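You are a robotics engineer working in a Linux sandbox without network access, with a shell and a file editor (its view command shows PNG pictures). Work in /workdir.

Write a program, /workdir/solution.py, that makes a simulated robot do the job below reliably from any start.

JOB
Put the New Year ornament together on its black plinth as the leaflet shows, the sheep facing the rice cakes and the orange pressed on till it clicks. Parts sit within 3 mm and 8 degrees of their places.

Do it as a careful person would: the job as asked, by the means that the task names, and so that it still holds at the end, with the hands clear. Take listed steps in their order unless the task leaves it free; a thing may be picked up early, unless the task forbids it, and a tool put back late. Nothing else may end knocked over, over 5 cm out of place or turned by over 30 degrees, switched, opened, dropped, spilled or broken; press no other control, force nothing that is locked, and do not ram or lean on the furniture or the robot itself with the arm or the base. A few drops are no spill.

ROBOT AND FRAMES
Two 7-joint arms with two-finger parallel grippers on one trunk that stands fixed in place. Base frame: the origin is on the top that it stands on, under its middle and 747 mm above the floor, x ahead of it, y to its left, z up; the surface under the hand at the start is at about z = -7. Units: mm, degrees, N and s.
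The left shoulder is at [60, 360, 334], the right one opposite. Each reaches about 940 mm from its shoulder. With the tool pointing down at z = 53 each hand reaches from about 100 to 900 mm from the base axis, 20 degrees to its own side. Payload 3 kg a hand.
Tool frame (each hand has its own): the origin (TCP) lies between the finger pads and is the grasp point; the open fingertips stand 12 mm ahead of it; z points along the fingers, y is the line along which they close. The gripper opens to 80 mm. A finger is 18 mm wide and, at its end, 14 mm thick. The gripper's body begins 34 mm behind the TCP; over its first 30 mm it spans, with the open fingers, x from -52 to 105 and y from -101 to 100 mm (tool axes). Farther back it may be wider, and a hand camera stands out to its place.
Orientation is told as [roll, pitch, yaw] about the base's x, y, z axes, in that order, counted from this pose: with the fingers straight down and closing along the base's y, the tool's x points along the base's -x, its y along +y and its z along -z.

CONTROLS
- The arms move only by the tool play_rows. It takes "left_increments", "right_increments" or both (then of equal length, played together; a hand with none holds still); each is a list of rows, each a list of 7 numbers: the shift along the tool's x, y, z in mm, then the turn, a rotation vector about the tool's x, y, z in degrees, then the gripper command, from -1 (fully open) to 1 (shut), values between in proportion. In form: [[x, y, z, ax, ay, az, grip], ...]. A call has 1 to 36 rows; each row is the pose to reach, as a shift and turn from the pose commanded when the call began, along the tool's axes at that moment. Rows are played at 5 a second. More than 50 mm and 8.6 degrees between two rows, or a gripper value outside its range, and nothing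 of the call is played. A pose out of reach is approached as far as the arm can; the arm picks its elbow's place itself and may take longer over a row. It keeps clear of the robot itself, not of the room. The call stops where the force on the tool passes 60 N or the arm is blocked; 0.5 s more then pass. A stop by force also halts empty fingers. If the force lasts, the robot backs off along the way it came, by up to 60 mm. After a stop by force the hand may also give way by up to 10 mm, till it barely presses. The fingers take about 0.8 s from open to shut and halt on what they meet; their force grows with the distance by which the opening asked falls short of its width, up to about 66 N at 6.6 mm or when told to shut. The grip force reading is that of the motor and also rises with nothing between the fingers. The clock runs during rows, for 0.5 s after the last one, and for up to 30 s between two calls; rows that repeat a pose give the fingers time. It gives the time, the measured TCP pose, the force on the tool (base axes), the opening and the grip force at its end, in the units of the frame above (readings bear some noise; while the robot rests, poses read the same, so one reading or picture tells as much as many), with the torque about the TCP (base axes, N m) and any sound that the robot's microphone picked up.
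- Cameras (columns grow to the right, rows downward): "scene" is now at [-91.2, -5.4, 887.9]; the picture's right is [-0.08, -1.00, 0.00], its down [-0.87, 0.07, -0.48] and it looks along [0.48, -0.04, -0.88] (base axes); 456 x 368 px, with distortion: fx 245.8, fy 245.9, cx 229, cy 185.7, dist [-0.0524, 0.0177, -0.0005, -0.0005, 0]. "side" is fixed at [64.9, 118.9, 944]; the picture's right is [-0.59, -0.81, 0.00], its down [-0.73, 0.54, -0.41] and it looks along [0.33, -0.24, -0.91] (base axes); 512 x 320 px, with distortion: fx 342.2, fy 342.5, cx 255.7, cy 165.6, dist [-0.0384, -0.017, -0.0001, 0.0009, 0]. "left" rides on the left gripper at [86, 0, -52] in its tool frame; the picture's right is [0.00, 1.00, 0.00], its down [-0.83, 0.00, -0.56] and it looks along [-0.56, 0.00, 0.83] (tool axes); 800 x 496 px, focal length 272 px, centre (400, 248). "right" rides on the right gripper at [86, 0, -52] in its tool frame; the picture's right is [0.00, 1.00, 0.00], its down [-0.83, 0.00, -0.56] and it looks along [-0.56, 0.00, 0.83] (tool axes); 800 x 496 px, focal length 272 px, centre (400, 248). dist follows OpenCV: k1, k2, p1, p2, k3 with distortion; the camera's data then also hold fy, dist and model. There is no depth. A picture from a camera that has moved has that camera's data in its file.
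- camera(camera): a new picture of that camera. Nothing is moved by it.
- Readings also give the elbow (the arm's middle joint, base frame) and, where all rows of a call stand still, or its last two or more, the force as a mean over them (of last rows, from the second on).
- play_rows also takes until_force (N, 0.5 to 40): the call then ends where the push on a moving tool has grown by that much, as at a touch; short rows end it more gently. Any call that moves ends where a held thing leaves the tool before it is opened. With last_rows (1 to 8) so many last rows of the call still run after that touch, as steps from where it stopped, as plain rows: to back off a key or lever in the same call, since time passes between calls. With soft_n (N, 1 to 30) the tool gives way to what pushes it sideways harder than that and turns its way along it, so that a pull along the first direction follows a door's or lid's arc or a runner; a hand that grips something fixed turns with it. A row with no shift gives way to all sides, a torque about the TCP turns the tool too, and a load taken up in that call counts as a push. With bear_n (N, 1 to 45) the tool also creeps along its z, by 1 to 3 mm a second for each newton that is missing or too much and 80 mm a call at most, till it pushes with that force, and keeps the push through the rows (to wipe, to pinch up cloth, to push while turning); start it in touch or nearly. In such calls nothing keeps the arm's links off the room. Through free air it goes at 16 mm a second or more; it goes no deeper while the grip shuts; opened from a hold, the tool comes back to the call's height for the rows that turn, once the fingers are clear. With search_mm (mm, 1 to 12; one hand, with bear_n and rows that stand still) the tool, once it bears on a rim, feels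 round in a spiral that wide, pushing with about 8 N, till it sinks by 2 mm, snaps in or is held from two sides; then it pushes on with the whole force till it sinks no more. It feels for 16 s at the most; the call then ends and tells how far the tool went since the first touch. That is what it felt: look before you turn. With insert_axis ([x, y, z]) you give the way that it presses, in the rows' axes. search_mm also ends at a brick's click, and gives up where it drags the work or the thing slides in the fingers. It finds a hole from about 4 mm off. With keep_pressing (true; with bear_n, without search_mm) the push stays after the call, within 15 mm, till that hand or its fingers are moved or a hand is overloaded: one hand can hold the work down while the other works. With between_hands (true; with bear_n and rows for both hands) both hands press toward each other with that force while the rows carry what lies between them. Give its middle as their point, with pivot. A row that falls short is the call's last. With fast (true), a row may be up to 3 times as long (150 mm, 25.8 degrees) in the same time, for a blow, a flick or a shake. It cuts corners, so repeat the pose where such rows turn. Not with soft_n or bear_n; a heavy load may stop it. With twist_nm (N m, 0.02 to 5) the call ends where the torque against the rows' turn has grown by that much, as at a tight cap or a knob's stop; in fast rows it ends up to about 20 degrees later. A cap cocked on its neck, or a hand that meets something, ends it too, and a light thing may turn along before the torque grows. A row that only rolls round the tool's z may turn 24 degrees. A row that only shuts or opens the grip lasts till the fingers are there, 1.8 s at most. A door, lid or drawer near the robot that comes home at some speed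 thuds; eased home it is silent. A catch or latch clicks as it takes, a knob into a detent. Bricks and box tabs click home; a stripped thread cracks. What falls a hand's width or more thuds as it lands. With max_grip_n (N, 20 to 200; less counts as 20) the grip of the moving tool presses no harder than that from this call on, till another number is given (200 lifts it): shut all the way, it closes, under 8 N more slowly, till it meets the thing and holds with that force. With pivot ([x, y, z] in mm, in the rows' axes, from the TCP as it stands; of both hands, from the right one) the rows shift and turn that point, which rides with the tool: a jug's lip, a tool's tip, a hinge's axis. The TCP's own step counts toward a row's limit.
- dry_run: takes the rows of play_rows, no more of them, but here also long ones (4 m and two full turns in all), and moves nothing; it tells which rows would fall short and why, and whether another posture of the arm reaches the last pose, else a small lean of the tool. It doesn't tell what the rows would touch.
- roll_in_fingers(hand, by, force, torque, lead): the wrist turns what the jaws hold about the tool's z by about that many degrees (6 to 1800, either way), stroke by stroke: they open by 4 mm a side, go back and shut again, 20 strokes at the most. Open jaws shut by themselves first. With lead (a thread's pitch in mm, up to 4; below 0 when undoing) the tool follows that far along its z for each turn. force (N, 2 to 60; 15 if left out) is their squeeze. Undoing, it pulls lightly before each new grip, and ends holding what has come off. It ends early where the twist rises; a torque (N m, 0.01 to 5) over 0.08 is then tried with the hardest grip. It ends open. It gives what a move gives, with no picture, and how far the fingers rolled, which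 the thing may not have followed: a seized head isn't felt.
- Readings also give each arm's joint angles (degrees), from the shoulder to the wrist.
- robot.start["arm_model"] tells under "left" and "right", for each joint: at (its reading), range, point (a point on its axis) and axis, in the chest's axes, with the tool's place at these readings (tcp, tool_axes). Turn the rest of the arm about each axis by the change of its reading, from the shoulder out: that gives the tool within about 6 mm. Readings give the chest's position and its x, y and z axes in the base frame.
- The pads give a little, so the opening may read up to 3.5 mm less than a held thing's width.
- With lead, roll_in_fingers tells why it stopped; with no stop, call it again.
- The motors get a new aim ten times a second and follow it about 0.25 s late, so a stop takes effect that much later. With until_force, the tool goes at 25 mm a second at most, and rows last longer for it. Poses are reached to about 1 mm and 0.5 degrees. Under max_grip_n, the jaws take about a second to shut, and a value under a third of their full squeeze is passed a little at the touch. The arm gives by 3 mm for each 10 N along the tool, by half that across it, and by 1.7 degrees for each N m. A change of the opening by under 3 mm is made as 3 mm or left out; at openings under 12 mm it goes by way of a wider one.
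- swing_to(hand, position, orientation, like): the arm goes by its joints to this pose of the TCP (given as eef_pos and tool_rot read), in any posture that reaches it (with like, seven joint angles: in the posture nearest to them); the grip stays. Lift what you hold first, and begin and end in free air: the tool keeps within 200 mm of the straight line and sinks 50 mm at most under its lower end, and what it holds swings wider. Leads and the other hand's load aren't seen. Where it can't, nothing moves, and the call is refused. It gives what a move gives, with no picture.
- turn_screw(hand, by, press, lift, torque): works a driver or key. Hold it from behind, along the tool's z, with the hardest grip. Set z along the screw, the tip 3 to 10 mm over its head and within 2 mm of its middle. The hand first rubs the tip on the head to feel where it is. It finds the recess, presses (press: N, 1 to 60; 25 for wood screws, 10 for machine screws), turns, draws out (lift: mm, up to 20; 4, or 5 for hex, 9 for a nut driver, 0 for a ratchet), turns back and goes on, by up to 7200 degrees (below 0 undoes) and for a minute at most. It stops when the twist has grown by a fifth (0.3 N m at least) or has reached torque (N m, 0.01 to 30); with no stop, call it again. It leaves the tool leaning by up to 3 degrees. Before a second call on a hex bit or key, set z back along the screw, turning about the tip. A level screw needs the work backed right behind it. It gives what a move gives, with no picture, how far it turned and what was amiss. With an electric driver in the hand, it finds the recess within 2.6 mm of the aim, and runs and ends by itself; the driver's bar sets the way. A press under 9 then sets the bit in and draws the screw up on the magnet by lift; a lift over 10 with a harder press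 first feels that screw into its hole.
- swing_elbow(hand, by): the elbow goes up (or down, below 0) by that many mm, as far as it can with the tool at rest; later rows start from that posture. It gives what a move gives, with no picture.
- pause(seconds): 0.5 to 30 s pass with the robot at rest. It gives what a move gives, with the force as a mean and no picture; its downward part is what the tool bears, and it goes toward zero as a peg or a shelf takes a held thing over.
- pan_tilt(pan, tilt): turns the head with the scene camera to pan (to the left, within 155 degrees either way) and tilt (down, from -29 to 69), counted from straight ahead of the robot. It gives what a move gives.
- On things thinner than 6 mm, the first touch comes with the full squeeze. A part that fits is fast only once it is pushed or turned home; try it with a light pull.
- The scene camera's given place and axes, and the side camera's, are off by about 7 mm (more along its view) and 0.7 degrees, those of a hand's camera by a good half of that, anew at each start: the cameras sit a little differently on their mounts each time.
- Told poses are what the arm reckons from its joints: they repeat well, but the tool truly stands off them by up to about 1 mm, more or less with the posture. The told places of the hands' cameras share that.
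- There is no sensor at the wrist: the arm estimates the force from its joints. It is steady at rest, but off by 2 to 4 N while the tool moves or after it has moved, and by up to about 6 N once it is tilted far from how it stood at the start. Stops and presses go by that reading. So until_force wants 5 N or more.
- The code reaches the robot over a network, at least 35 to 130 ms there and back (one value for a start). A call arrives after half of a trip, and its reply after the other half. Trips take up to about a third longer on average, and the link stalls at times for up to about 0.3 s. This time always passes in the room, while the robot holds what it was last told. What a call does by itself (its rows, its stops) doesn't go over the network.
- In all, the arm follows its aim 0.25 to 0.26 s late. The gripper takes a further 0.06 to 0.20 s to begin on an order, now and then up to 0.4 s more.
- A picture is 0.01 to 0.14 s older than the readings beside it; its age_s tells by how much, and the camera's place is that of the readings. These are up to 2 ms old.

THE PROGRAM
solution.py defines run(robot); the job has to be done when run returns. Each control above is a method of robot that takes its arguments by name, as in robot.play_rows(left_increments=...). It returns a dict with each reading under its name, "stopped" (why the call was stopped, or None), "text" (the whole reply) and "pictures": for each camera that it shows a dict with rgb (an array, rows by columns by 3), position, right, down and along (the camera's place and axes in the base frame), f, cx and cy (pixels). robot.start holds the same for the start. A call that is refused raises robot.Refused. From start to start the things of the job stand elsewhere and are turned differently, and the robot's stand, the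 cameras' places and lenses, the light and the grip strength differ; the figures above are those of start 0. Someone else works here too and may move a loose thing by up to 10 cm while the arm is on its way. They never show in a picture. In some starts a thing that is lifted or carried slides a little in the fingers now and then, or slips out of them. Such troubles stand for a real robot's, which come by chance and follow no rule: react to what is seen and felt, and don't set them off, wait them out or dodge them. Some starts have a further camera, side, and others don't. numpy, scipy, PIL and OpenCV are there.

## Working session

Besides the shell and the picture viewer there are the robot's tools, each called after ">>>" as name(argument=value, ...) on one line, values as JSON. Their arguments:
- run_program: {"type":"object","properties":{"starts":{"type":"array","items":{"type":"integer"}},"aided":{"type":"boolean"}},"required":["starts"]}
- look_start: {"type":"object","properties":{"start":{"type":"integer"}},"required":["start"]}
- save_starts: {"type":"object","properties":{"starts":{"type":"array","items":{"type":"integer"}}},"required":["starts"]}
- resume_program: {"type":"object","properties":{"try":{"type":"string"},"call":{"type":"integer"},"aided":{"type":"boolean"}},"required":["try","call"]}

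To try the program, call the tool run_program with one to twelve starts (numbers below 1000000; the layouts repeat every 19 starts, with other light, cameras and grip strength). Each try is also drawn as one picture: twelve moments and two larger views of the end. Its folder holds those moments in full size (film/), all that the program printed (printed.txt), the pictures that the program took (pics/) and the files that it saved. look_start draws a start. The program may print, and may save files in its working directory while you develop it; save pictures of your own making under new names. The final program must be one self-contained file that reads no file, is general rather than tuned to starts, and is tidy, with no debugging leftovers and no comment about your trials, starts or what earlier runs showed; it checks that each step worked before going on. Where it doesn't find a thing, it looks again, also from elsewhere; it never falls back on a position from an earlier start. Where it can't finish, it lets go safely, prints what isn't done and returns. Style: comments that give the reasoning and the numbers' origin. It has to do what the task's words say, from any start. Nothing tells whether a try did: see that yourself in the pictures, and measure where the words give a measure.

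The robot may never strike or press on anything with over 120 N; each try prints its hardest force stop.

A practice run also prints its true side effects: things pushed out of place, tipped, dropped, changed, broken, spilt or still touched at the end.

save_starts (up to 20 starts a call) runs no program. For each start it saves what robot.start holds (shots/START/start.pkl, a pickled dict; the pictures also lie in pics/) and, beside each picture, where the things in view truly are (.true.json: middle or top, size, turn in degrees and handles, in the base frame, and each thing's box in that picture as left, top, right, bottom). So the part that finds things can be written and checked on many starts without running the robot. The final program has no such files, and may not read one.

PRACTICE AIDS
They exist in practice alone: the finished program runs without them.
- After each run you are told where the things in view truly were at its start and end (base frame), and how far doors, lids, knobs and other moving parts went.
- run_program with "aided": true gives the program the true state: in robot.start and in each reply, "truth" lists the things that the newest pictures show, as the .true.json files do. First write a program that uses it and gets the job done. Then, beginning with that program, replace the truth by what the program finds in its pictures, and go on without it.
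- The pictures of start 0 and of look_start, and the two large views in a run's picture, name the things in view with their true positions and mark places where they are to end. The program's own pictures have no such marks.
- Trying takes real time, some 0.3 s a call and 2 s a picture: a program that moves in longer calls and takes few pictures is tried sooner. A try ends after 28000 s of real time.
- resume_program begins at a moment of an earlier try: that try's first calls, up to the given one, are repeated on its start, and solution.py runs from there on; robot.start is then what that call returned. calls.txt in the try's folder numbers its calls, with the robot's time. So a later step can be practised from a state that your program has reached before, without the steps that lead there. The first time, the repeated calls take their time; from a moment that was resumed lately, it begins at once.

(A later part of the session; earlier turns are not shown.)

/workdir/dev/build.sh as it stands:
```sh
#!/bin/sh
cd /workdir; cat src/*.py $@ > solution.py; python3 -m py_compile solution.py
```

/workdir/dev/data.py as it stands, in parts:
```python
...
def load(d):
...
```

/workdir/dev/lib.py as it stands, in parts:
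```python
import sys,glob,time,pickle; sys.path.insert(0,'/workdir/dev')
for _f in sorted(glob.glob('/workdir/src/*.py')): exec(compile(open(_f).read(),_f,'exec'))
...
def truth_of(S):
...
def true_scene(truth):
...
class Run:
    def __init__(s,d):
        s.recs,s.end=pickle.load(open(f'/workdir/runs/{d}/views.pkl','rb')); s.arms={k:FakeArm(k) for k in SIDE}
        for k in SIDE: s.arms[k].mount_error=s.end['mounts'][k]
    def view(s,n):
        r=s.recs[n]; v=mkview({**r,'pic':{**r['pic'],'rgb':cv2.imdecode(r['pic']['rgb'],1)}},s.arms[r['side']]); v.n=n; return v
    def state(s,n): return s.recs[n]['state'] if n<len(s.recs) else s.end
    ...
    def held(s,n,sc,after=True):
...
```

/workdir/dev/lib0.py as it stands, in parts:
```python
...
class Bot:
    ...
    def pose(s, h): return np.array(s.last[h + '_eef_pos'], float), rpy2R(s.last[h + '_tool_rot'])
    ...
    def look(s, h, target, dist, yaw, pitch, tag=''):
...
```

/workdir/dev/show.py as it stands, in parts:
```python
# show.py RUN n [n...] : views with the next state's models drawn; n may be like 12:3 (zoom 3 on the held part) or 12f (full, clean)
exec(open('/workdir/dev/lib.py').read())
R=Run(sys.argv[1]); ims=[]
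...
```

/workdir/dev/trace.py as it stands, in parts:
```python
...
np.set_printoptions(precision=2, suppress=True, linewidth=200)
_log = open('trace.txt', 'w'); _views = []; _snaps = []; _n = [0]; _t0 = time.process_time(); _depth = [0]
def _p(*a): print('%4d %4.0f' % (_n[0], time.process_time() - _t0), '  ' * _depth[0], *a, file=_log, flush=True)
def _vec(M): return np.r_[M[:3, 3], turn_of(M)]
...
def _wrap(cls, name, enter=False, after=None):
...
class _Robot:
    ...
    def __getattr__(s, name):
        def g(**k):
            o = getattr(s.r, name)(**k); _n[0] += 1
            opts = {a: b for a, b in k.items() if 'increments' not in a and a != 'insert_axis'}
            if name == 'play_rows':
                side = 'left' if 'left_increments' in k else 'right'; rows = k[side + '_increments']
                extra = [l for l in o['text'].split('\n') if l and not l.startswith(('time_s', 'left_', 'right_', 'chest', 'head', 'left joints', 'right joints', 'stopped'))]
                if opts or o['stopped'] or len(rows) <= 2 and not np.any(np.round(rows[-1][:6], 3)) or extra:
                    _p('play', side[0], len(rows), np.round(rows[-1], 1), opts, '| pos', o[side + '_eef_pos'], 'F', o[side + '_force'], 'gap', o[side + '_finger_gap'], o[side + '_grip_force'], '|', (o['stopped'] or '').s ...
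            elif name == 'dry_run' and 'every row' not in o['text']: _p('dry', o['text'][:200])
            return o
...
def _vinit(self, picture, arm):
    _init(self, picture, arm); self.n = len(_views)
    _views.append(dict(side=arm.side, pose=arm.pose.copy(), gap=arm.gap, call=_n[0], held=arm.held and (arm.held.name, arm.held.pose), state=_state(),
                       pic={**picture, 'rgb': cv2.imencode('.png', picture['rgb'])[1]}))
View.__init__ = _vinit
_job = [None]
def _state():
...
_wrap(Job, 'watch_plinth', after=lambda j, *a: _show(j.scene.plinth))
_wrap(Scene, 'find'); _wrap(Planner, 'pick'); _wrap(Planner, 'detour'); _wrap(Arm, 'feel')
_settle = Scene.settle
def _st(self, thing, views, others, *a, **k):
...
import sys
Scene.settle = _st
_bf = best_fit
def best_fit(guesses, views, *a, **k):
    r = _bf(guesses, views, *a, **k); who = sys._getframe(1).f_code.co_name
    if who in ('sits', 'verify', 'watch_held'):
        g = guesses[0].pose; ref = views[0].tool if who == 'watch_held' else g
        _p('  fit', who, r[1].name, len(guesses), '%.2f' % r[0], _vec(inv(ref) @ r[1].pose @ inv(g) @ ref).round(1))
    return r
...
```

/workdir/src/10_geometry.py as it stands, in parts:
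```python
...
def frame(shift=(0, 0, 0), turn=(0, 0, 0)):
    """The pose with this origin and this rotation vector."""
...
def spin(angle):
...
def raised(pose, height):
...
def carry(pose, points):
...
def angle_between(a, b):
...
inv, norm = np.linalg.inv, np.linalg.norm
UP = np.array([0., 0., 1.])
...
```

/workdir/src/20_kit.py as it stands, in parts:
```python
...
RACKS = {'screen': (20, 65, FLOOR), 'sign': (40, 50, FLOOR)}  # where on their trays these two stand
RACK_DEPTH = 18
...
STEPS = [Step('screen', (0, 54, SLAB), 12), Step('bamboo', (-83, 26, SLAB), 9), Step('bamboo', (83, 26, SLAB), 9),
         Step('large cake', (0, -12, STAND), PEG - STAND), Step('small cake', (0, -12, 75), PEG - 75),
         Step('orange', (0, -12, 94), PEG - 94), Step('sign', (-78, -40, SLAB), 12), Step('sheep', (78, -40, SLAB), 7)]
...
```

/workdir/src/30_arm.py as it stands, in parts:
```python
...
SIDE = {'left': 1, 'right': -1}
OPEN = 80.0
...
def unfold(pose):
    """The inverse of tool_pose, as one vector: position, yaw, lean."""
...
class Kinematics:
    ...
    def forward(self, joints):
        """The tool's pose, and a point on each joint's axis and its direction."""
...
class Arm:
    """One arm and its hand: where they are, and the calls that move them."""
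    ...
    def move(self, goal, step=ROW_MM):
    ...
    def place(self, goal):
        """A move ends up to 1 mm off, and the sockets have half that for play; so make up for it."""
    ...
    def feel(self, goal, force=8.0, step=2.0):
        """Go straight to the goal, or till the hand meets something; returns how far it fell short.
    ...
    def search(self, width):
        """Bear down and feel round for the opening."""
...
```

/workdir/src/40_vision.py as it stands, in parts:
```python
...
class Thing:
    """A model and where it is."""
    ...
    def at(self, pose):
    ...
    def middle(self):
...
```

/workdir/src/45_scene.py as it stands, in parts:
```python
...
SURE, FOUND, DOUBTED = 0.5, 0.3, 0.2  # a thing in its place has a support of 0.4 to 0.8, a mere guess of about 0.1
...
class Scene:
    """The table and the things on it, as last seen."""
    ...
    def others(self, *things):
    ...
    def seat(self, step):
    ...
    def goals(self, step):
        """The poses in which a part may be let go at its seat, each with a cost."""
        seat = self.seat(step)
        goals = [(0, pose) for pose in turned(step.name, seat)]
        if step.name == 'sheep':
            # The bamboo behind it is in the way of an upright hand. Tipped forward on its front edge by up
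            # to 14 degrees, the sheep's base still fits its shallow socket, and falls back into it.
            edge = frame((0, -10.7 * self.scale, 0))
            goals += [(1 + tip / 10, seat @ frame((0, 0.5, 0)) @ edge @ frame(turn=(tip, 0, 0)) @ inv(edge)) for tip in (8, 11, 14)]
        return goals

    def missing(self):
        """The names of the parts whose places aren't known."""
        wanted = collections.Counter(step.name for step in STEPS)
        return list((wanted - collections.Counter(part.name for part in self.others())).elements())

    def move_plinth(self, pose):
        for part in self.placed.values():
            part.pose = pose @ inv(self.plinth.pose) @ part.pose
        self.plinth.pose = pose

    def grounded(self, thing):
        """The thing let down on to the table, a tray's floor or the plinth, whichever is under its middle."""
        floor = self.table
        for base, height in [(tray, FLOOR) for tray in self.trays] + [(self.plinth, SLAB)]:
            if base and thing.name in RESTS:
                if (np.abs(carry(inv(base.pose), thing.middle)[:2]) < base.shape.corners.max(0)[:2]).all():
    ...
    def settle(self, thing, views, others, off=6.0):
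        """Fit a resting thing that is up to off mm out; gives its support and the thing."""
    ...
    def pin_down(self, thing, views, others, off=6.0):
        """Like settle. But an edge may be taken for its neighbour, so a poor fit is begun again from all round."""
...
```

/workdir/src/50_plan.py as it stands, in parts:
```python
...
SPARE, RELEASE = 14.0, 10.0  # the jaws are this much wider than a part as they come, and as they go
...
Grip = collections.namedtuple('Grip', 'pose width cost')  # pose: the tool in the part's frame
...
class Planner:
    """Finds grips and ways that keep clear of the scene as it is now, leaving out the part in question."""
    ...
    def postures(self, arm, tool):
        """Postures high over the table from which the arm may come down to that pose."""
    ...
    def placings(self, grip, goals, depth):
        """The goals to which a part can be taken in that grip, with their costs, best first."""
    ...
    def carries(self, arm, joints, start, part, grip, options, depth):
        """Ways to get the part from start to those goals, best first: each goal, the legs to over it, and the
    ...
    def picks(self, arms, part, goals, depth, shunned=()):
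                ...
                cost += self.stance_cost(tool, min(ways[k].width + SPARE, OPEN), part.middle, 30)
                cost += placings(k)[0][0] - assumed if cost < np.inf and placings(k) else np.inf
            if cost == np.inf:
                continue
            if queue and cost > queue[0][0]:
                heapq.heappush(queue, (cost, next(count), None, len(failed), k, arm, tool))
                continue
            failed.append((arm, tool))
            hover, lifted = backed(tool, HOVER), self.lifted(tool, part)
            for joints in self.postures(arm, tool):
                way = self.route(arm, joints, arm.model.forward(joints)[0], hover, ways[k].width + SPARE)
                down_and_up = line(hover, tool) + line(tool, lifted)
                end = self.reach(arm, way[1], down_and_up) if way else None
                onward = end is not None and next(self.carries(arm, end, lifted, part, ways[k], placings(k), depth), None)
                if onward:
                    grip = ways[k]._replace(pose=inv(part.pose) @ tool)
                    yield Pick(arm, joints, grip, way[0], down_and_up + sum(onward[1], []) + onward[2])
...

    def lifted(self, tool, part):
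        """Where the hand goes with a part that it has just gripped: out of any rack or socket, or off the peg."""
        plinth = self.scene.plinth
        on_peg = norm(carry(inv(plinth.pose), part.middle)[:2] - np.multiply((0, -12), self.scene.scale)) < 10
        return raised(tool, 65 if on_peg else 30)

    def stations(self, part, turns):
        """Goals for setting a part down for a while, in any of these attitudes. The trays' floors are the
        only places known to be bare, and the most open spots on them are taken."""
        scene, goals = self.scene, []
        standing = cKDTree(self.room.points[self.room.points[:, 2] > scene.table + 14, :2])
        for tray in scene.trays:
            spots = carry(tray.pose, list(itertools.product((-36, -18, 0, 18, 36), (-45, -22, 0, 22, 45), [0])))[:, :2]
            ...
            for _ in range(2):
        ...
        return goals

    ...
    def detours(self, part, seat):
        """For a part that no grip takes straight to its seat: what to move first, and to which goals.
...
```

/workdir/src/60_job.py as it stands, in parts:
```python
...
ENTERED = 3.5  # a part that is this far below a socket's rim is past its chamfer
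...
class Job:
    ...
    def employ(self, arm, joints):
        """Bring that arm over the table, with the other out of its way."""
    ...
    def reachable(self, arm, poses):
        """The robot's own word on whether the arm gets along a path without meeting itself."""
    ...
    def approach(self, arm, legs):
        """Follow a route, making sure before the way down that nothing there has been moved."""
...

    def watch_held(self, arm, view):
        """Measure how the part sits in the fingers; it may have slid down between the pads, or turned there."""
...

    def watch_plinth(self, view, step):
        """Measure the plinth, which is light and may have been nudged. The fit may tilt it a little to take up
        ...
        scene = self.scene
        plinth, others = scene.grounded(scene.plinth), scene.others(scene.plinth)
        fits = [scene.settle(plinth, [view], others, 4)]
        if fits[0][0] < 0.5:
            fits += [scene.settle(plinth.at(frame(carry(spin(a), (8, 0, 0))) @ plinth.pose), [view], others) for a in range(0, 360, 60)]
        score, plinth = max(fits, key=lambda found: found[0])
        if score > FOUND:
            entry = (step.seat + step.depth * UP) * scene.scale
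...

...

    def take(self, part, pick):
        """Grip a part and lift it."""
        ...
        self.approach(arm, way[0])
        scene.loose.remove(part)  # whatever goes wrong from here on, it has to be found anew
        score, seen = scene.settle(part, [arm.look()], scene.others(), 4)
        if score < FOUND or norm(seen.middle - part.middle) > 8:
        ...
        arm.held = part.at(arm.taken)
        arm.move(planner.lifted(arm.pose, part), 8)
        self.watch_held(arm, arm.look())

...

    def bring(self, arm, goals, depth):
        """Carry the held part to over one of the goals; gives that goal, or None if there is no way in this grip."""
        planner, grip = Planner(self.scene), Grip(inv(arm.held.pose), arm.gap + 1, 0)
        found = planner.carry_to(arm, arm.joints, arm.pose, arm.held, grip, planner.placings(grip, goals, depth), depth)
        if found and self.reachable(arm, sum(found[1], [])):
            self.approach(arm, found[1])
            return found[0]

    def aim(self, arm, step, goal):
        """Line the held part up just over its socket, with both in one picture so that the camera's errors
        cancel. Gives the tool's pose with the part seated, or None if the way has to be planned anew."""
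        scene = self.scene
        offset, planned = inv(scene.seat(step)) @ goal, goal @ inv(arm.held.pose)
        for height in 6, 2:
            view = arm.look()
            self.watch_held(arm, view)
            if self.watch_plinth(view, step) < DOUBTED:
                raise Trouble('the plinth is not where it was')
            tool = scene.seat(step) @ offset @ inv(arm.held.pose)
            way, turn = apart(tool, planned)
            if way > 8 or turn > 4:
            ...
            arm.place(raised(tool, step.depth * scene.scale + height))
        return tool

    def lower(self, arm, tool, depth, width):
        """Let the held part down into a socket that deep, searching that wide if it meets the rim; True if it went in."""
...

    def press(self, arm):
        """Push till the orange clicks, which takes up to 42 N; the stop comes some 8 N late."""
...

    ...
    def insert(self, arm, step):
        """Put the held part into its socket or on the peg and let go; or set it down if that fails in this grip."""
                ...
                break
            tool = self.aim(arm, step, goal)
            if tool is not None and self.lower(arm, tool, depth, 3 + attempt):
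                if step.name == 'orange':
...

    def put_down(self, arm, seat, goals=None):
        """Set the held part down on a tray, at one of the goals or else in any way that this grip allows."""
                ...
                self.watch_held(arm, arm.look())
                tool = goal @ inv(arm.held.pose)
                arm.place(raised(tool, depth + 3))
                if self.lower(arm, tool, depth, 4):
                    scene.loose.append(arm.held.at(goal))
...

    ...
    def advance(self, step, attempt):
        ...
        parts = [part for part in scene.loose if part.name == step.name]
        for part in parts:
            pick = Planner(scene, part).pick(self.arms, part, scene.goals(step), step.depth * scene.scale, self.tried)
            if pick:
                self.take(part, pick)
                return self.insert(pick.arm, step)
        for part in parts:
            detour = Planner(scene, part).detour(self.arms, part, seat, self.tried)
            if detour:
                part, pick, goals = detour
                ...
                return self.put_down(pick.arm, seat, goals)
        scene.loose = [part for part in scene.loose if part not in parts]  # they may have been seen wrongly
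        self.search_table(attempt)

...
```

```bash
cd /workdir && cat > dev/ed.py <<'E'
def sub(f,a,b):
    f='/workdir/'+f; s=open(f).read(); assert s.count(a)==1,(f,a[:60],s.count(a)); open(f,'w').write(s.replace(a,b))
def between(f,a,b,new):
    f='/workdir/'+f; s=open(f).read(); i=s.index(a); j=s.index(b,i) if b else len(s); open(f,'w').write(s[:i]+new+s[j:])
GEO,KIT,ARM,VIS,SCE,PLA,JOB=['src/'+n+'.py' for n in '10_geometry 20_kit 30_arm 40_vision 45_scene 50_plan 60_job'.split()]
E
cat > /tmp/e2.py <<'E'
exec(open('/workdir/dev/ed.py').read())
between(JOB,"    def watch_held(","    def watch_plinth(",'''    def watch_held(self, arm, view, felt=None):
        """Measure how the part sits in the fingers; it may have slid down between the pads, or turned there.
        Among many guesses one may fit by chance, so a slide has to fit clearly better, unless it was felt too."""
        others, view.held = self.scene.others(), []
        down = -arm.pose[2, :3] * (1, 0, 1)

        def fitted(ways, turns, slack, reach):
            guesses = [arm.held.at(arm.pose @ frame(down * way, (0, turn, 0)) @ arm.taken) for way in ways for turn in turns]
            return best_fit(guesses, [view], slack, reach, others, arm.pose)

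        score, seen = fitted([0], [0], (0.8, 0.7, 0.7, 0.7, 1, 1.5), 5)
        slides = [(0.02 if felt else 0.1, fitted([felt] if felt else (3, 6, 10, 15), [0], (1, 0.7, 2, 0.7, 1.5, 1.5), 6))]
        if score < SURE:
            slides.append((0.15, fitted((0, 5, 11), (-10, 10, -22, 22), (3, 0.7, 3, 1, 6, 2), 8)))
        for gain, (slid_score, slid) in slides:
            if slid_score > max(score + gain, FOUND):
                score, seen, arm.taken = slid_score, slid, inv(arm.pose) @ slid.pose
        arm.held, view.held = seen.at(inv(arm.pose) @ seen.pose), [seen]
        return score

''')
sub(JOB,'''        plinth, others = scene.grounded(scene.plinth), scene.others(scene.plinth)
        fits = [scene.settle(plinth, [view], others, 4)]
        if fits[0][0] < 0.5:
            fits += [scene.settle(plinth.at(frame(carry(spin(a), (8, 0, 0))) @ plinth.pose), [view], others) for a in range(0, 360, 60)]
        score, plinth = max(fits, key=lambda found: found[0])
''','''        score, plinth = scene.pin_down(scene.grounded(scene.plinth), [view], scene.others(scene.plinth), 8)
''')
between(JOB,"    def take(self","        scene.loose.remove(part)",'''    def fetch(self, part, goals, depth):
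        """Take a part in a grip that gets it to one of the goals; False if there is no such grip."""
        picks = Planner(self.scene, part).picks(self.arms, part, goals, depth, self.tried) if goals else []
        for pick in itertools.islice(picks, 8):
            self.employ(pick.arm, pick.joints)
            if self.reachable(pick.arm, sum(pick.legs, []) + pick.rest):
                self.tried.append((pick.arm, part.pose @ pick.grip.pose))
                self.take(part, pick)
                return True
        return False

    def take(self, part, pick):
        """Grip a part and lift it."""
        scene, arm, grip = self.scene, pick.arm, pick.grip
        arm.opening = min(grip.width + SPARE, OPEN)
        self.approach(arm, pick.legs)
''')
sub(JOB,"score, seen = scene.settle(part, [arm.look()], scene.others(), 4)","score, seen = scene.pin_down(part, [arm.look()], scene.others(), 4)")
sub(JOB,"arm.move(planner.lifted(arm.pose, part), 8)","arm.move(scene.lifted(arm.pose, part), 8)")
between(PLA,"    def lifted(","    def stations(","")
sub(PLA,"self.lifted(tool, part)","self.scene.lifted(tool, part)")
sub(SCE,"    def missing(self):",'''    def lifted(self, tool, part):
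        """Where the hand goes with a part that it has just gripped: out of any rack or socket, or off the peg."""
        on_peg = norm(carry(inv(self.plinth.pose), part.middle)[:2] - np.multiply((0, -12), self.scale)) < 10
        return raised(tool, 65 if on_peg else 30)

    def missing(self):''')
between(JOB,"    def bring(","    def aim(",'''    def bring(self, arm, goals, depth):
        """Carry the held part to over one of the goals, by way of another posture if need be.
        Gives that goal, or None if there is no way in this grip."""
        planner, grip = Planner(self.scene), Grip(inv(arm.held.pose), arm.gap + 1, 0)
        options = planner.placings(grip, goals, depth)
        for joints in [None] + [joints for _, goal in options[:2] for joints in planner.postures(arm, goal @ grip.pose)]:
            if joints is not None:
                if not any(planner.carries(arm, joints, arm.model.forward(joints)[0], arm.held, grip, options, depth)):
                    continue
                self.employ(arm, joints)
            for goal, legs, rest in planner.carries(arm, arm.joints, arm.pose, arm.held, grip, options, depth):
                if self.reachable(arm, sum(legs, []) + rest):
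                    self.approach(arm, legs)
                    return goal

''')
sub(JOB,'''        cancel. Gives the tool's pose with the part seated, or None if the way has to be planned anew."""''',
'''        cancel. Gives the goal as it is seen now, or None if the way has to be planned anew."""''')
sub(JOB,'''            tool = scene.seat(step) @ offset @ inv(arm.held.pose)
''','''            goal = scene.seat(step) @ offset
            tool = goal @ inv(arm.held.pose)
''')
between(JOB,"        return tool\n\n    def lower","    def press(self",'''        return goal

    def lower(self, arm, goal, depth, width):
        """Let the held part down into a socket that deep, searching that wide if it meets the rim; True if it went in."""
        def short():
            return (arm.pose @ arm.held.pose - goal)[2, 3]

        arm.feel(raised(goal @ inv(arm.held.pose), -3))
        if short() > 2.5:  # it may have slid down in the fingers by that much, and be at the bottom
            self.watch_held(arm, arm.look(), short())
        if short() > depth - ENTERED:
            arm.search(width)
        if 2 < short() < depth - ENTERED:  # it is in, but rubs
            arm.feel(raised(arm.pose, -short() - 3), 18)
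        return short() < (4 if arm.held.name in RACKS else depth - ENTERED)  # a board that is barely in would topple

''')
sub(JOB,'''            tool = self.aim(arm, step, goal)
            if tool is not None and self.lower(arm, tool, depth, 3 + attempt):''','''            goal = self.aim(arm, step, goal)
            if goal is not None and self.lower(arm, goal, depth, 3 + attempt):''')
sub(JOB,'''                tool = goal @ inv(arm.held.pose)
                arm.place(raised(tool, depth + 3))
                if self.lower(arm, tool, depth, 4):''','''                arm.place(raised(goal @ inv(arm.held.pose), depth + 3))
                if self.lower(arm, goal, depth, 4):''')
between(JOB,"        for part in parts:\n            pick =","        scene.loose = [part for part in scene.loose if part not in parts]",'''        for part in parts:
            if self.fetch(part, scene.goals(step), step.depth * scene.scale):
                return self.insert(self.busy, step)
        for part in parts:
            for other, goals in Planner(scene, part).detours(part, seat):
                if self.fetch(other, goals, RACK_DEPTH * scene.scale):
                    return self.put_down(self.busy, seat, goals)
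''')
# dev tools
T='dev/trace.py'
sub(T,"o = getattr(s.r, name)(**k); _n[0] += 1\n","o = getattr(s.r, name)(**k); _n[0] += 1\n            if name == 'camera': _truth[0] = o.get('truth')\n")
sub(T,"_snaps = [];","_truth = [None]; os.makedirs('views', exist_ok=True);")
sub(T,""" state=_state(),
                       pic={**picture, 'rgb': cv2.imencode('.png', picture['rgb'])[1]}))
""",""" state=_state(), truth=_truth[0], joints=arm.joints, pic={**picture, 'rgb': None}))
    open('views/%d.bin' % self.n, 'wb').write(cv2.imencode('.webp', picture['rgb'], [cv2.IMWRITE_WEBP_QUALITY, 101])[1].tobytes())
""")
sub(T,"_wrap(Planner, 'pick'); _wrap(Planner, 'detour'); ","_wrap(Job, 'fetch'); ")
sub(T,"_settle = Scene.settle","_settle = Scene.pin_down"); sub(T,"Scene.settle = _st","Scene.pin_down = _st")
sub(T,"_vec(inv(ref) @ r[1].pose @ inv(g) @ ref).round(1))","_vec(inv(ref) @ r[1].pose @ inv(ref @ views[0].arm.taken if who == 'fitted' else g) @ ref).round(1))")
sub(T,"if who in ('sits', 'verify', 'watch_held'):","if who in ('sits', 'verify', 'fitted'):"); sub(T,"if who == 'watch_held' else g\n","if who == 'fitted' else g\n")
L='dev/lib.py'
sub(L,"s.recs,s.end=pickle","s.d=d; s.recs,s.end=pickle")
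sub(L,"cv2.imdecode(r['pic']['rgb'],1)","cv2.imdecode(np.fromfile(f'/workdir/runs/{s.d}/views/{n}.bin','u1'),1)")
E
python /tmp/e2.py && python - <<'E'
import cv2,numpy as np,time
im=cv2.imread('/workdir/shots/3/pics/000_left.png')
for ext,o in (('.webp',[cv2.IMWRITE_WEBP_QUALITY,101]),('.png',[])):
    t=time.process_time(); b=cv2.imencode(ext,im,o)[1]; print(ext,len(b),time.process_time()-t)
E
cat > dev/plan_all.py <<'E'
exec(open('/workdir/dev/lib.py').read())
for S in map(int,sys.argv[1:]):
    tr=truth_of(S)
    if not tr: continue
    st=pickle.load(open(f'shots/{S}/start.pkl','rb')); arms=[Arm(NS(start=st),s) for s in SIDE]
    sc=true_scene(tr); out=[]; t0=time.time()
    for step in STEPS:
        goal=sc.seat(step)
        for attempt in range(5):
            c=[t for t in sc.loose if t.name==step.name]
            if not c: out.append(step.name+'?'); break
            part=c[0]; P=Planner(sc,part); pk=next(P.picks(arms,part,sc.goals(step),step.depth*sc.scale),None)
            if pk:
                u=unfold(pk.grip.pose); g=P.placings(pk.grip,sc.goals(step),step.depth*sc.scale)
                l=lambda T:round(angle_between(T[:3,2],-UP))
                out.append(f'{step.name[:3]} {pk.arm.side[0]}'+(f' {l(part.pose@pk.grip.pose)}/{l(g[0][1]@pk.grip.pose)}' if norm(u[4:])>1 or step.name=='sheep' else '')+(f' z{u[2]:.0f} tip{angle_between(g[0][1][:3,2],UP):.0f} c{g[0][0]:.1f}' if step.name=='sheep' else ''))
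                sc.loose.remove(part); break
            for o,goals in P.detours(part,goal):
                pk=goals and next(Planner(sc,o).picks(arms,o,goals,17),None)
                if pk: break
            if not pk: out.append(step.name.upper()+' NONE'); sc.loose.remove(part); break
            g=Planner(sc,o).placings(pk.grip,goals,17); o.pose=g[0][1]; out.append(f'[{o.name[:3]}->{o.middle.round()} {o.pose[2,2]:.1f}]')
        sc.placed[step]=Thing(step.name,sc.shapes[step.name],goal)
    print(S,'; '.join(out),round(time.time()-t0),flush=True)
E
export OMP_NUM_THREADS=1 OPENBLAS_NUM_THREADS=1; python dev/plan_all.py 3 2; df -h /workdir | tail -1
```

```text
.webp 321004 0.16045458199999998
.png 475959 0.010787024000000034
3 scr r; bam r 15/15; bam l 15/15; lar r 15/15; sma l; ora l; sig r 15/15; she l 15/19 z30 tip11 c3.6 22
2 scr r; bam r 15/15; [bam->[ 306. -400.   15.] 0.0]; [bam->[374. 193.  15.] 0.0]; [bam->[ 306. -400.   15.] 0.0]; [bam->[ 332. -320.   38.] 1.0]; bam l 15/15; lar l 15/15; sma l; ora l; sig l 15/15; she l 0/11 z30 tip11 c3.9 40
/dev/vda        252G  2.0G   80G   3% /
```

```bash
cd /workdir && sed -i "s/cv2.imencode('.webp', picture\['rgb'\], \[cv2.IMWRITE_WEBP_QUALITY, 101\])/cv2.imencode('.png', picture['rgb'])/" dev/trace.py && dev/build.sh dev/trace.py && python -m pyflakes solution.py 2>/dev/null | head
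```

```text
(no output)
```

>>> run_program(starts=[3,4,5,6,8,10], aided=true)

```text
start 3: the program ran to its end; ended at 546 s after 395 calls; force stops 0; side effects: none; picture: runs/011_start3/film.png
truly, at the start (base frame, mm): ornament plinth middle [265.0, -60.0, 43.0], turned -150.0 degrees; large rice cake middle [236.0, 191.0, 10.0], turned -85.0 degrees; small rice cake middle [267.0, -226.0, 8.0], turned -85.0 degrees; gold screen middle [383.0, -279.0, 54.0], turned -85.0 degrees; bamboo decoration middle [240.0, 126.0, 32.0], turned -6.0 degrees; bamboo decoration middle [300.0, -310.0, 38.0], turned 163.0 degrees; greeting sign middle [327.0, 199.0, 30.0], turned -85.0 degrees; clay sheep middle [317.0, -366.0, 13.0], turned -3.0 degrees; wooden orange middle [300.0, 131.0, 5.0], turned 171.0 degrees; ornament leaflet middle [520.0, -70.0, 126.0], turned -86.0 degrees; gold screen board middle [319.0, -265.0, 5.0], turned -85.0 degrees; yuzu soap middle [577.0, 520.0, 6.0], turned -85.0 degrees; blue t-shirt middle [379.0, 498.0, 5.0], its own corners (two of the hem, then the upper outer ends) [[497.0, 532.0, 5.0], [502.0, 466.0, 2.0], [414.0, 428.0, 3.0], [404.0, 573.0, 5.0]], the middle of its top edge [503.0, 510.0, 1.0], 27% lying open
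truly, at the end (base frame, mm): ornament plinth middle [265.0, -60.0, 43.0], turned -150.0 degrees; large rice cake middle [259.0, -50.0, 54.0], turned -179.0 degrees; small rice cake middle [259.0, -50.0, 75.0], turned -73.0 degrees; gold screen middle [290.0, -105.0, 68.0], turned -150.0 degrees; bamboo decoration middle [208.0, -122.0, 51.0], turned -151.0 degrees; bamboo decoration middle [346.0, -42.0, 51.0], turned -146.0 degrees; greeting sign middle [311.0, 11.0, 43.0], turned -150.0 degrees; clay sheep middle [184.0, -62.0, 32.0], turned -150.0 degrees; wooden orange middle [259.0, -50.0, 96.0], turned -175.0 degrees; blue t-shirt middle [379.0, 498.0, 5.0], its own corners (two of the hem, then the upper outer ends) [[497.0, 532.0, 5.0], [502.0, 466.0, 2.0], [414.0, 428.0, 3.0], [404.0, 573.0, 5.0]], the middle of its top edge [503.0, 510.0, 1.0], 27% lying open
The ornament is together.

start 4: the program ran to its end; ended at 828 s after 532 calls; force stops 0; side effects: none; picture: runs/011_start4/film.png
truly, at the start (base frame, mm): ornament plinth middle [318.0, 1.0, 47.0], turned 164.0 degrees; large rice cake middle [335.0, 158.0, 14.0], turned -98.0 degrees; small rice cake middle [249.0, -276.0, 12.0], turned -86.0 degrees; gold screen middle [361.0, -331.0, 57.0], turned -86.0 degrees; bamboo decoration middle [298.0, 304.0, 35.0], turned -76.0 degrees; bamboo decoration middle [315.0, -359.0, 41.0], turned -33.0 degrees; greeting sign middle [424.0, 145.0, 33.0], turned -98.0 degrees; clay sheep middle [229.0, -389.0, 22.0], turned 8.0 degrees; wooden orange middle [507.0, 255.0, 9.0], turned 15.0 degrees; ornament leaflet middle [569.0, -64.0, 130.0], turned -101.0 degrees; blue t-shirt middle [544.0, 423.0, 9.0], its own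 corners (two of the hem, then the upper outer ends) [[667.0, 429.0, 9.0], [657.0, 363.0, 6.0], [563.0, 347.0, 7.0], [587.0, 491.0, 9.0]], the middle of its top edge [668.0, 406.0, 5.0], 27% lying open; yuzu soap middle [742.0, 399.0, 27.0], turned 85.0 degrees; rice cake board middle [383.0, 189.0, 9.0], turned -98.0 degrees
truly, at the end (base frame, mm): ornament plinth middle [317.0, 4.0, 47.0], turned 161.0 degrees; large rice cake middle [320.0, 15.0, 57.0], turned 128.0 degrees; small rice cake middle [250.0, -276.0, 12.0], turned -87.0 degrees; gold screen middle [298.0, -47.0, 71.0], turned 161.0 degrees; bamboo decoration middle [185.0, 74.0, 12.0], turned 95.0 degrees; bamboo decoration middle [383.0, -35.0, 57.0], turned 167.0 degrees; greeting sign middle [424.0, 145.0, 33.0], turned -98.0 degrees; clay sheep middle [229.0, -389.0, 22.0], turned 8.0 degrees; wooden orange middle [301.0, -334.0, 14.0], turned -9.0 degrees
large cake: the large cake slipped out of the fingers
large cake: the fingers did not get round the orange
Stopped: the large cake could not be put in its place
Not in place: large cake, small cake, orange, sign, sheep

start 5: the program ran to its end; ended at 292 s after 293 calls; force stops 0; side effects: none; picture: runs/011_start5/film.png
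truly, at the start (base frame, mm): ornament plinth middle [290.0, -69.0, 50.0], turned -36.0 degrees; large rice cake middle [231.0, 174.0, 16.0], turned -75.0 degrees; small rice cake middle [341.0, -281.0, 14.0], turned -73.0 degrees; gold screen middle [467.0, -310.0, 61.0], turned -73.0 degrees; bamboo decoration middle [259.0, 98.0, 38.0], turned -4.0 degrees; bamboo decoration middle [419.0, -360.0, 44.0], turned 95.0 degrees; greeting sign middle [321.0, 198.0, 36.0], turned -75.0 degrees; clay sheep middle [412.0, -305.0, 24.0], turned 22.0 degrees; wooden orange middle [370.0, 302.0, 11.0], turned 77.0 degrees; yuzu soap middle [516.0, 538.0, 12.0], turned -75.0 degrees; ornament leaflet middle [545.0, 35.0, 131.0], turned -75.0 degrees; blue t-shirt middle [325.0, 483.0, 10.0], its own corners (two of the hem, then the upper outer ends) [[435.0, 537.0, 10.0], [452.0, 472.0, 7.0], [372.0, 420.0, 8.0], [337.0, 561.0, 10.0]], the middle of its top edge [445.0, 516.0, 6.0], 27% lying open; gold screen board middle [401.0, -309.0, 11.0], turned -73.0 degrees; rice cake board middle [264.0, 223.0, 11.0], turned -75.0 degrees
truly, at the end (base frame, mm): ornament plinth middle [290.0, -69.0, 50.0], turned -36.0 degrees; large rice cake middle [267.0, 233.0, 16.0], turned -77.0 degrees; small rice cake middle [342.0, -281.0, 14.0], turned -73.0 degrees; gold screen middle [322.0, -26.0, 75.0], turned -36.0 degrees; bamboo decoration middle [371.0, -97.0, 58.0], turned -37.0 degrees; bamboo decoration middle [240.0, 0.0, 58.0], turned -35.0 degrees; greeting sign middle [321.0, 198.0, 36.0], turned -75.0 degrees; clay sheep middle [413.0, -305.0, 24.0], turned 21.0 degrees; wooden orange middle [370.0, 302.0, 11.0], turned 77.0 degrees; rice cake board middle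 [264.0, 223.0, 11.0], turned -75.0 degrees; ornament leaflet middle [545.0, 35.0, 131.0], turned -75.0 degrees; blue t-shirt middle [325.0, 483.0, 10.0], its own corners (two of the hem, then the upper outer ends) [[435.0, 537.0, 10.0], [452.0, 472.0, 7.0], [372.0, 420.0, 8.0], [337.0, 561.0, 10.0]], the middle of its top edge [445.0, 516.0, 6.0], 27% lying open
bamboo: there is no place to set the bamboo down
large cake: the large cake is not where it was
large cake: the right arm did not get through (out of reach)
large cake: the right arm did not get through (out of reach)
large cake: the right arm did not get through (out of reach)
large cake: the right arm did not get through (out of reach)
large cake: the right arm did not get through (out of reach)
large cake: the right arm did not get through (out of reach)
large cake: the right arm did not get through (out of reach)
large cake: the right arm did not get through (out of reach)
large cake: the right arm did not get through (out of reach)
large cake: the right arm did not get through (out of reach)
large cake: the right arm did not get through (out of reach)
Stopped: the large cake could not be put in its place
Stopped: the right arm did not get through (out of reach)
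Not in place: large cake, small cake, orange, sign, sheep

start 6: the program ran to its end; ended at 504 s after 371 calls; force stops 0; side effects: none; picture: runs/011_start6/film.png
truly, at the start (base frame, mm): ornament plinth middle [274.0, -64.0, 46.0], turned -106.0 degrees; large rice cake middle [295.0, 161.0, 13.0], turned -81.0 degrees; small rice cake middle [360.0, -244.0, 11.0], turned -86.0 degrees; gold screen middle [472.0, -298.0, 56.0], turned -86.0 degrees; bamboo decoration middle [255.0, 242.0, 40.0], turned -170.0 degrees; bamboo decoration middle [438.0, -337.0, 40.0], turned 97.0 degrees; greeting sign middle [383.0, 176.0, 32.0], turned -81.0 degrees; clay sheep middle [429.0, -228.0, 21.0], turned -28.0 degrees; wooden orange middle [345.0, 308.0, 8.0], turned 33.0 degrees; ornament leaflet middle [592.0, 2.0, 129.0], turned -79.0 degrees; rice cake board middle [330.0, 205.0, 8.0], turned -81.0 degrees; blue t-shirt middle [414.0, 499.0, 8.0], its own corners (two of the hem, then the upper outer ends) [[529.0, 541.0, 8.0], [539.0, 475.0, 5.0], [454.0, 431.0, 6.0], [435.0, 576.0, 8.0]], the middle of its top edge [537.0, 519.0, 4.0], 27% lying open; yuzu soap middle [610.0, 534.0, 8.0], turned -81.0 degrees; gold screen board middle [410.0, -283.0, 8.0], turned -86.0 degrees
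truly, at the end (base frame, mm): ornament plinth middle [274.0, -63.0, 46.0], turned -106.0 degrees; large rice cake middle [263.0, -59.0, 56.0], turned 170.0 degrees; small rice cake middle [263.0, -60.0, 76.0], turned 70.0 degrees; gold screen middle [323.0, -77.0, 70.0], turned -106.0 degrees; bamboo decoration middle [319.0, 5.0, 53.0], turned -104.0 degrees; bamboo decoration middle [276.0, -145.0, 53.0], turned -107.0 degrees; greeting sign middle [258.0, 19.0, 46.0], turned -106.0 degrees; clay sheep middle [218.0, -121.0, 34.0], turned -106.0 degrees; wooden orange middle [263.0, -60.0, 97.0], turned 16.0 degrees; blue t-shirt middle [414.0, 499.0, 8.0], its own corners (two of the hem, then the upper outer ends) [[529.0, 541.0, 8.0], [539.0, 475.0, 5.0], [454.0, 431.0, 6.0], [435.0, 576.0, 8.0]], the middle of its top edge [537.0, 519.0, 4.0], 27% lying open
orange: the sign tray has been moved
sign: the sign has been moved
The ornament is together.

start 8: the program ran to its end; ended at 684 s after 443 calls; force stops 0; side effects: none; picture: runs/011_start8/film.png
truly, at the start (base frame, mm): ornament plinth middle [285.0, 75.0, 42.0], turned -159.0 degrees; large rice cake middle [354.0, 273.0, 10.0], turned -106.0 degrees; small rice cake middle [224.0, -152.0, 8.0], turned -99.0 degrees; gold screen middle [321.0, -231.0, 53.0], turned -99.0 degrees; bamboo decoration middle [433.0, 329.0, 37.0], turned -157.0 degrees; bamboo decoration middle [272.0, -228.0, 37.0], turned 168.0 degrees; greeting sign middle [440.0, 248.0, 29.0], turned -106.0 degrees; clay sheep middle [186.0, -242.0, 18.0], turned 71.0 degrees; wooden orange middle [350.0, 380.0, 10.0], turned 35.0 degrees; ornament leaflet middle [572.0, 70.0, 126.0], turned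 -104.0 degrees; blue t-shirt middle [603.0, 525.0, 5.0], its own corners (two of the hem, then the upper outer ends) [[725.0, 517.0, 5.0], [708.0, 453.0, 2.0], [613.0, 447.0, 3.0], [652.0, 587.0, 5.0]], the middle of its top edge [724.0, 494.0, 1.0], 27% lying open; rice cake board middle [405.0, 297.0, 5.0], turned -106.0 degrees
truly, at the end (base frame, mm): ornament plinth middle [283.0, 75.0, 42.0], turned -159.0 degrees; large rice cake middle [279.0, 86.0, 53.0], turned -41.0 degrees; small rice cake middle [279.0, 86.0, 73.0], turned 86.0 degrees; gold screen middle [301.0, 27.0, 66.0], turned -159.0 degrees; bamboo decoration middle [365.0, 80.0, 50.0], turned -156.0 degrees; bamboo decoration middle [218.0, 25.0, 50.0], turned -163.0 degrees; greeting sign middle [339.0, 136.0, 42.0], turned -159.0 degrees; clay sheep middle [240.0, -219.0, 18.0], turned -159.0 degrees; wooden orange middle [279.0, 86.0, 94.0], turned 78.0 degrees; gold screen board middle [263.0, -202.0, 5.0], turned -99.0 degrees; ornament leaflet middle [572.0, 70.0, 126.0], turned -104.0 degrees
sheep: the left arm did not get through (out of reach)
sheep: the sheep is not where it was
sheep: the left arm did not get through (out of reach)
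sheep: the left arm did not get through (out of reach)
sheep: the left arm did not get through (out of reach)
sheep: the left arm did not get through (out of reach)
sheep: the left arm did not get through (out of reach)
sheep: the left arm did not get through (out of reach)
Stopped: the sheep could not be put in its place
Stopped: the left arm did not get through (out of reach)
Not in place: sheep

start 10: the program ran to its end; ended at 386 s after 315 calls; force stops 0; side effects: none; picture: runs/011_start10/film.png
truly, at the start (base frame, mm): ornament plinth middle [225.0, -92.0, 43.0], turned -77.0 degrees; large rice cake middle [249.0, 115.0, 9.0], turned -66.0 degrees; small rice cake middle [299.0, -319.0, 7.0], turned -53.0 degrees; gold screen middle [430.0, -302.0, 55.0], turned -53.0 degrees; bamboo decoration middle [178.0, 89.0, 32.0], turned -77.0 degrees; bamboo decoration middle [442.0, -402.0, 32.0], turned -80.0 degrees; greeting sign middle [336.0, 154.0, 29.0], turned -66.0 degrees; clay sheep middle [369.0, -347.0, 17.0], turned 68.0 degrees; wooden orange middle [187.0, 197.0, 9.0], turned -166.0 degrees; ornament leaflet middle [542.0, -27.0, 124.0], turned -78.0 degrees; gold screen board middle [366.0, -325.0, 3.0], turned -53.0 degrees
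truly, at the end (base frame, mm): ornament plinth middle [225.0, -92.0, 43.0], turned -77.0 degrees; large rice cake middle [213.0, -95.0, 55.0], turned -57.0 degrees; small rice cake middle [213.0, -95.0, 76.0], turned 136.0 degrees; gold screen middle [278.0, -81.0, 69.0], turned -77.0 degrees; bamboo decoration middle [269.0, -168.0, 52.0], turned -77.0 degrees; bamboo decoration middle [233.0, -6.0, 52.0], turned -76.0 degrees; greeting sign middle [336.0, 155.0, 29.0], turned -66.0 degrees; clay sheep middle [369.0, -348.0, 17.0], turned 68.0 degrees; wooden orange middle [187.0, 198.0, 9.0], turned -166.0 degrees; rice cake board middle [274.0, 170.0, 3.0], turned -66.0 degrees; blue t-shirt middle [342.0, 447.0, 3.0], its own corners (two of the hem, then the upper outer ends) [[454.0, 495.0, 3.0], [469.0, 430.0, 0.0], [386.0, 382.0, 1.0], [358.0, 524.0, 3.0]], the middle of its top edge [463.0, 474.0, -1.0], 27% lying open; ornament leaflet middle [542.0, -27.0, 124.0], turned -78.0 degrees
orange: the fingers did not get round the orange
orange: the right arm did not get through (out of reach)
orange: the right arm did not get through (out of reach)
orange: the right arm did not get through (out of reach)
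orange: the right arm did not get through (out of reach)
orange: the right arm did not get through (out of reach)
orange: the right arm did not get through (out of reach)
orange: the right arm did not get through (out of reach)
orange: the right arm did not get through (out of reach)
orange: the right arm did not get through (out of reach)
orange: the right arm did not get through (out of reach)
orange: the right arm did not get through (out of reach)
Stopped: the orange could not be put in its place
Stopped: the right arm did not get through (out of reach)
Not in place: orange, sign, sheep
```

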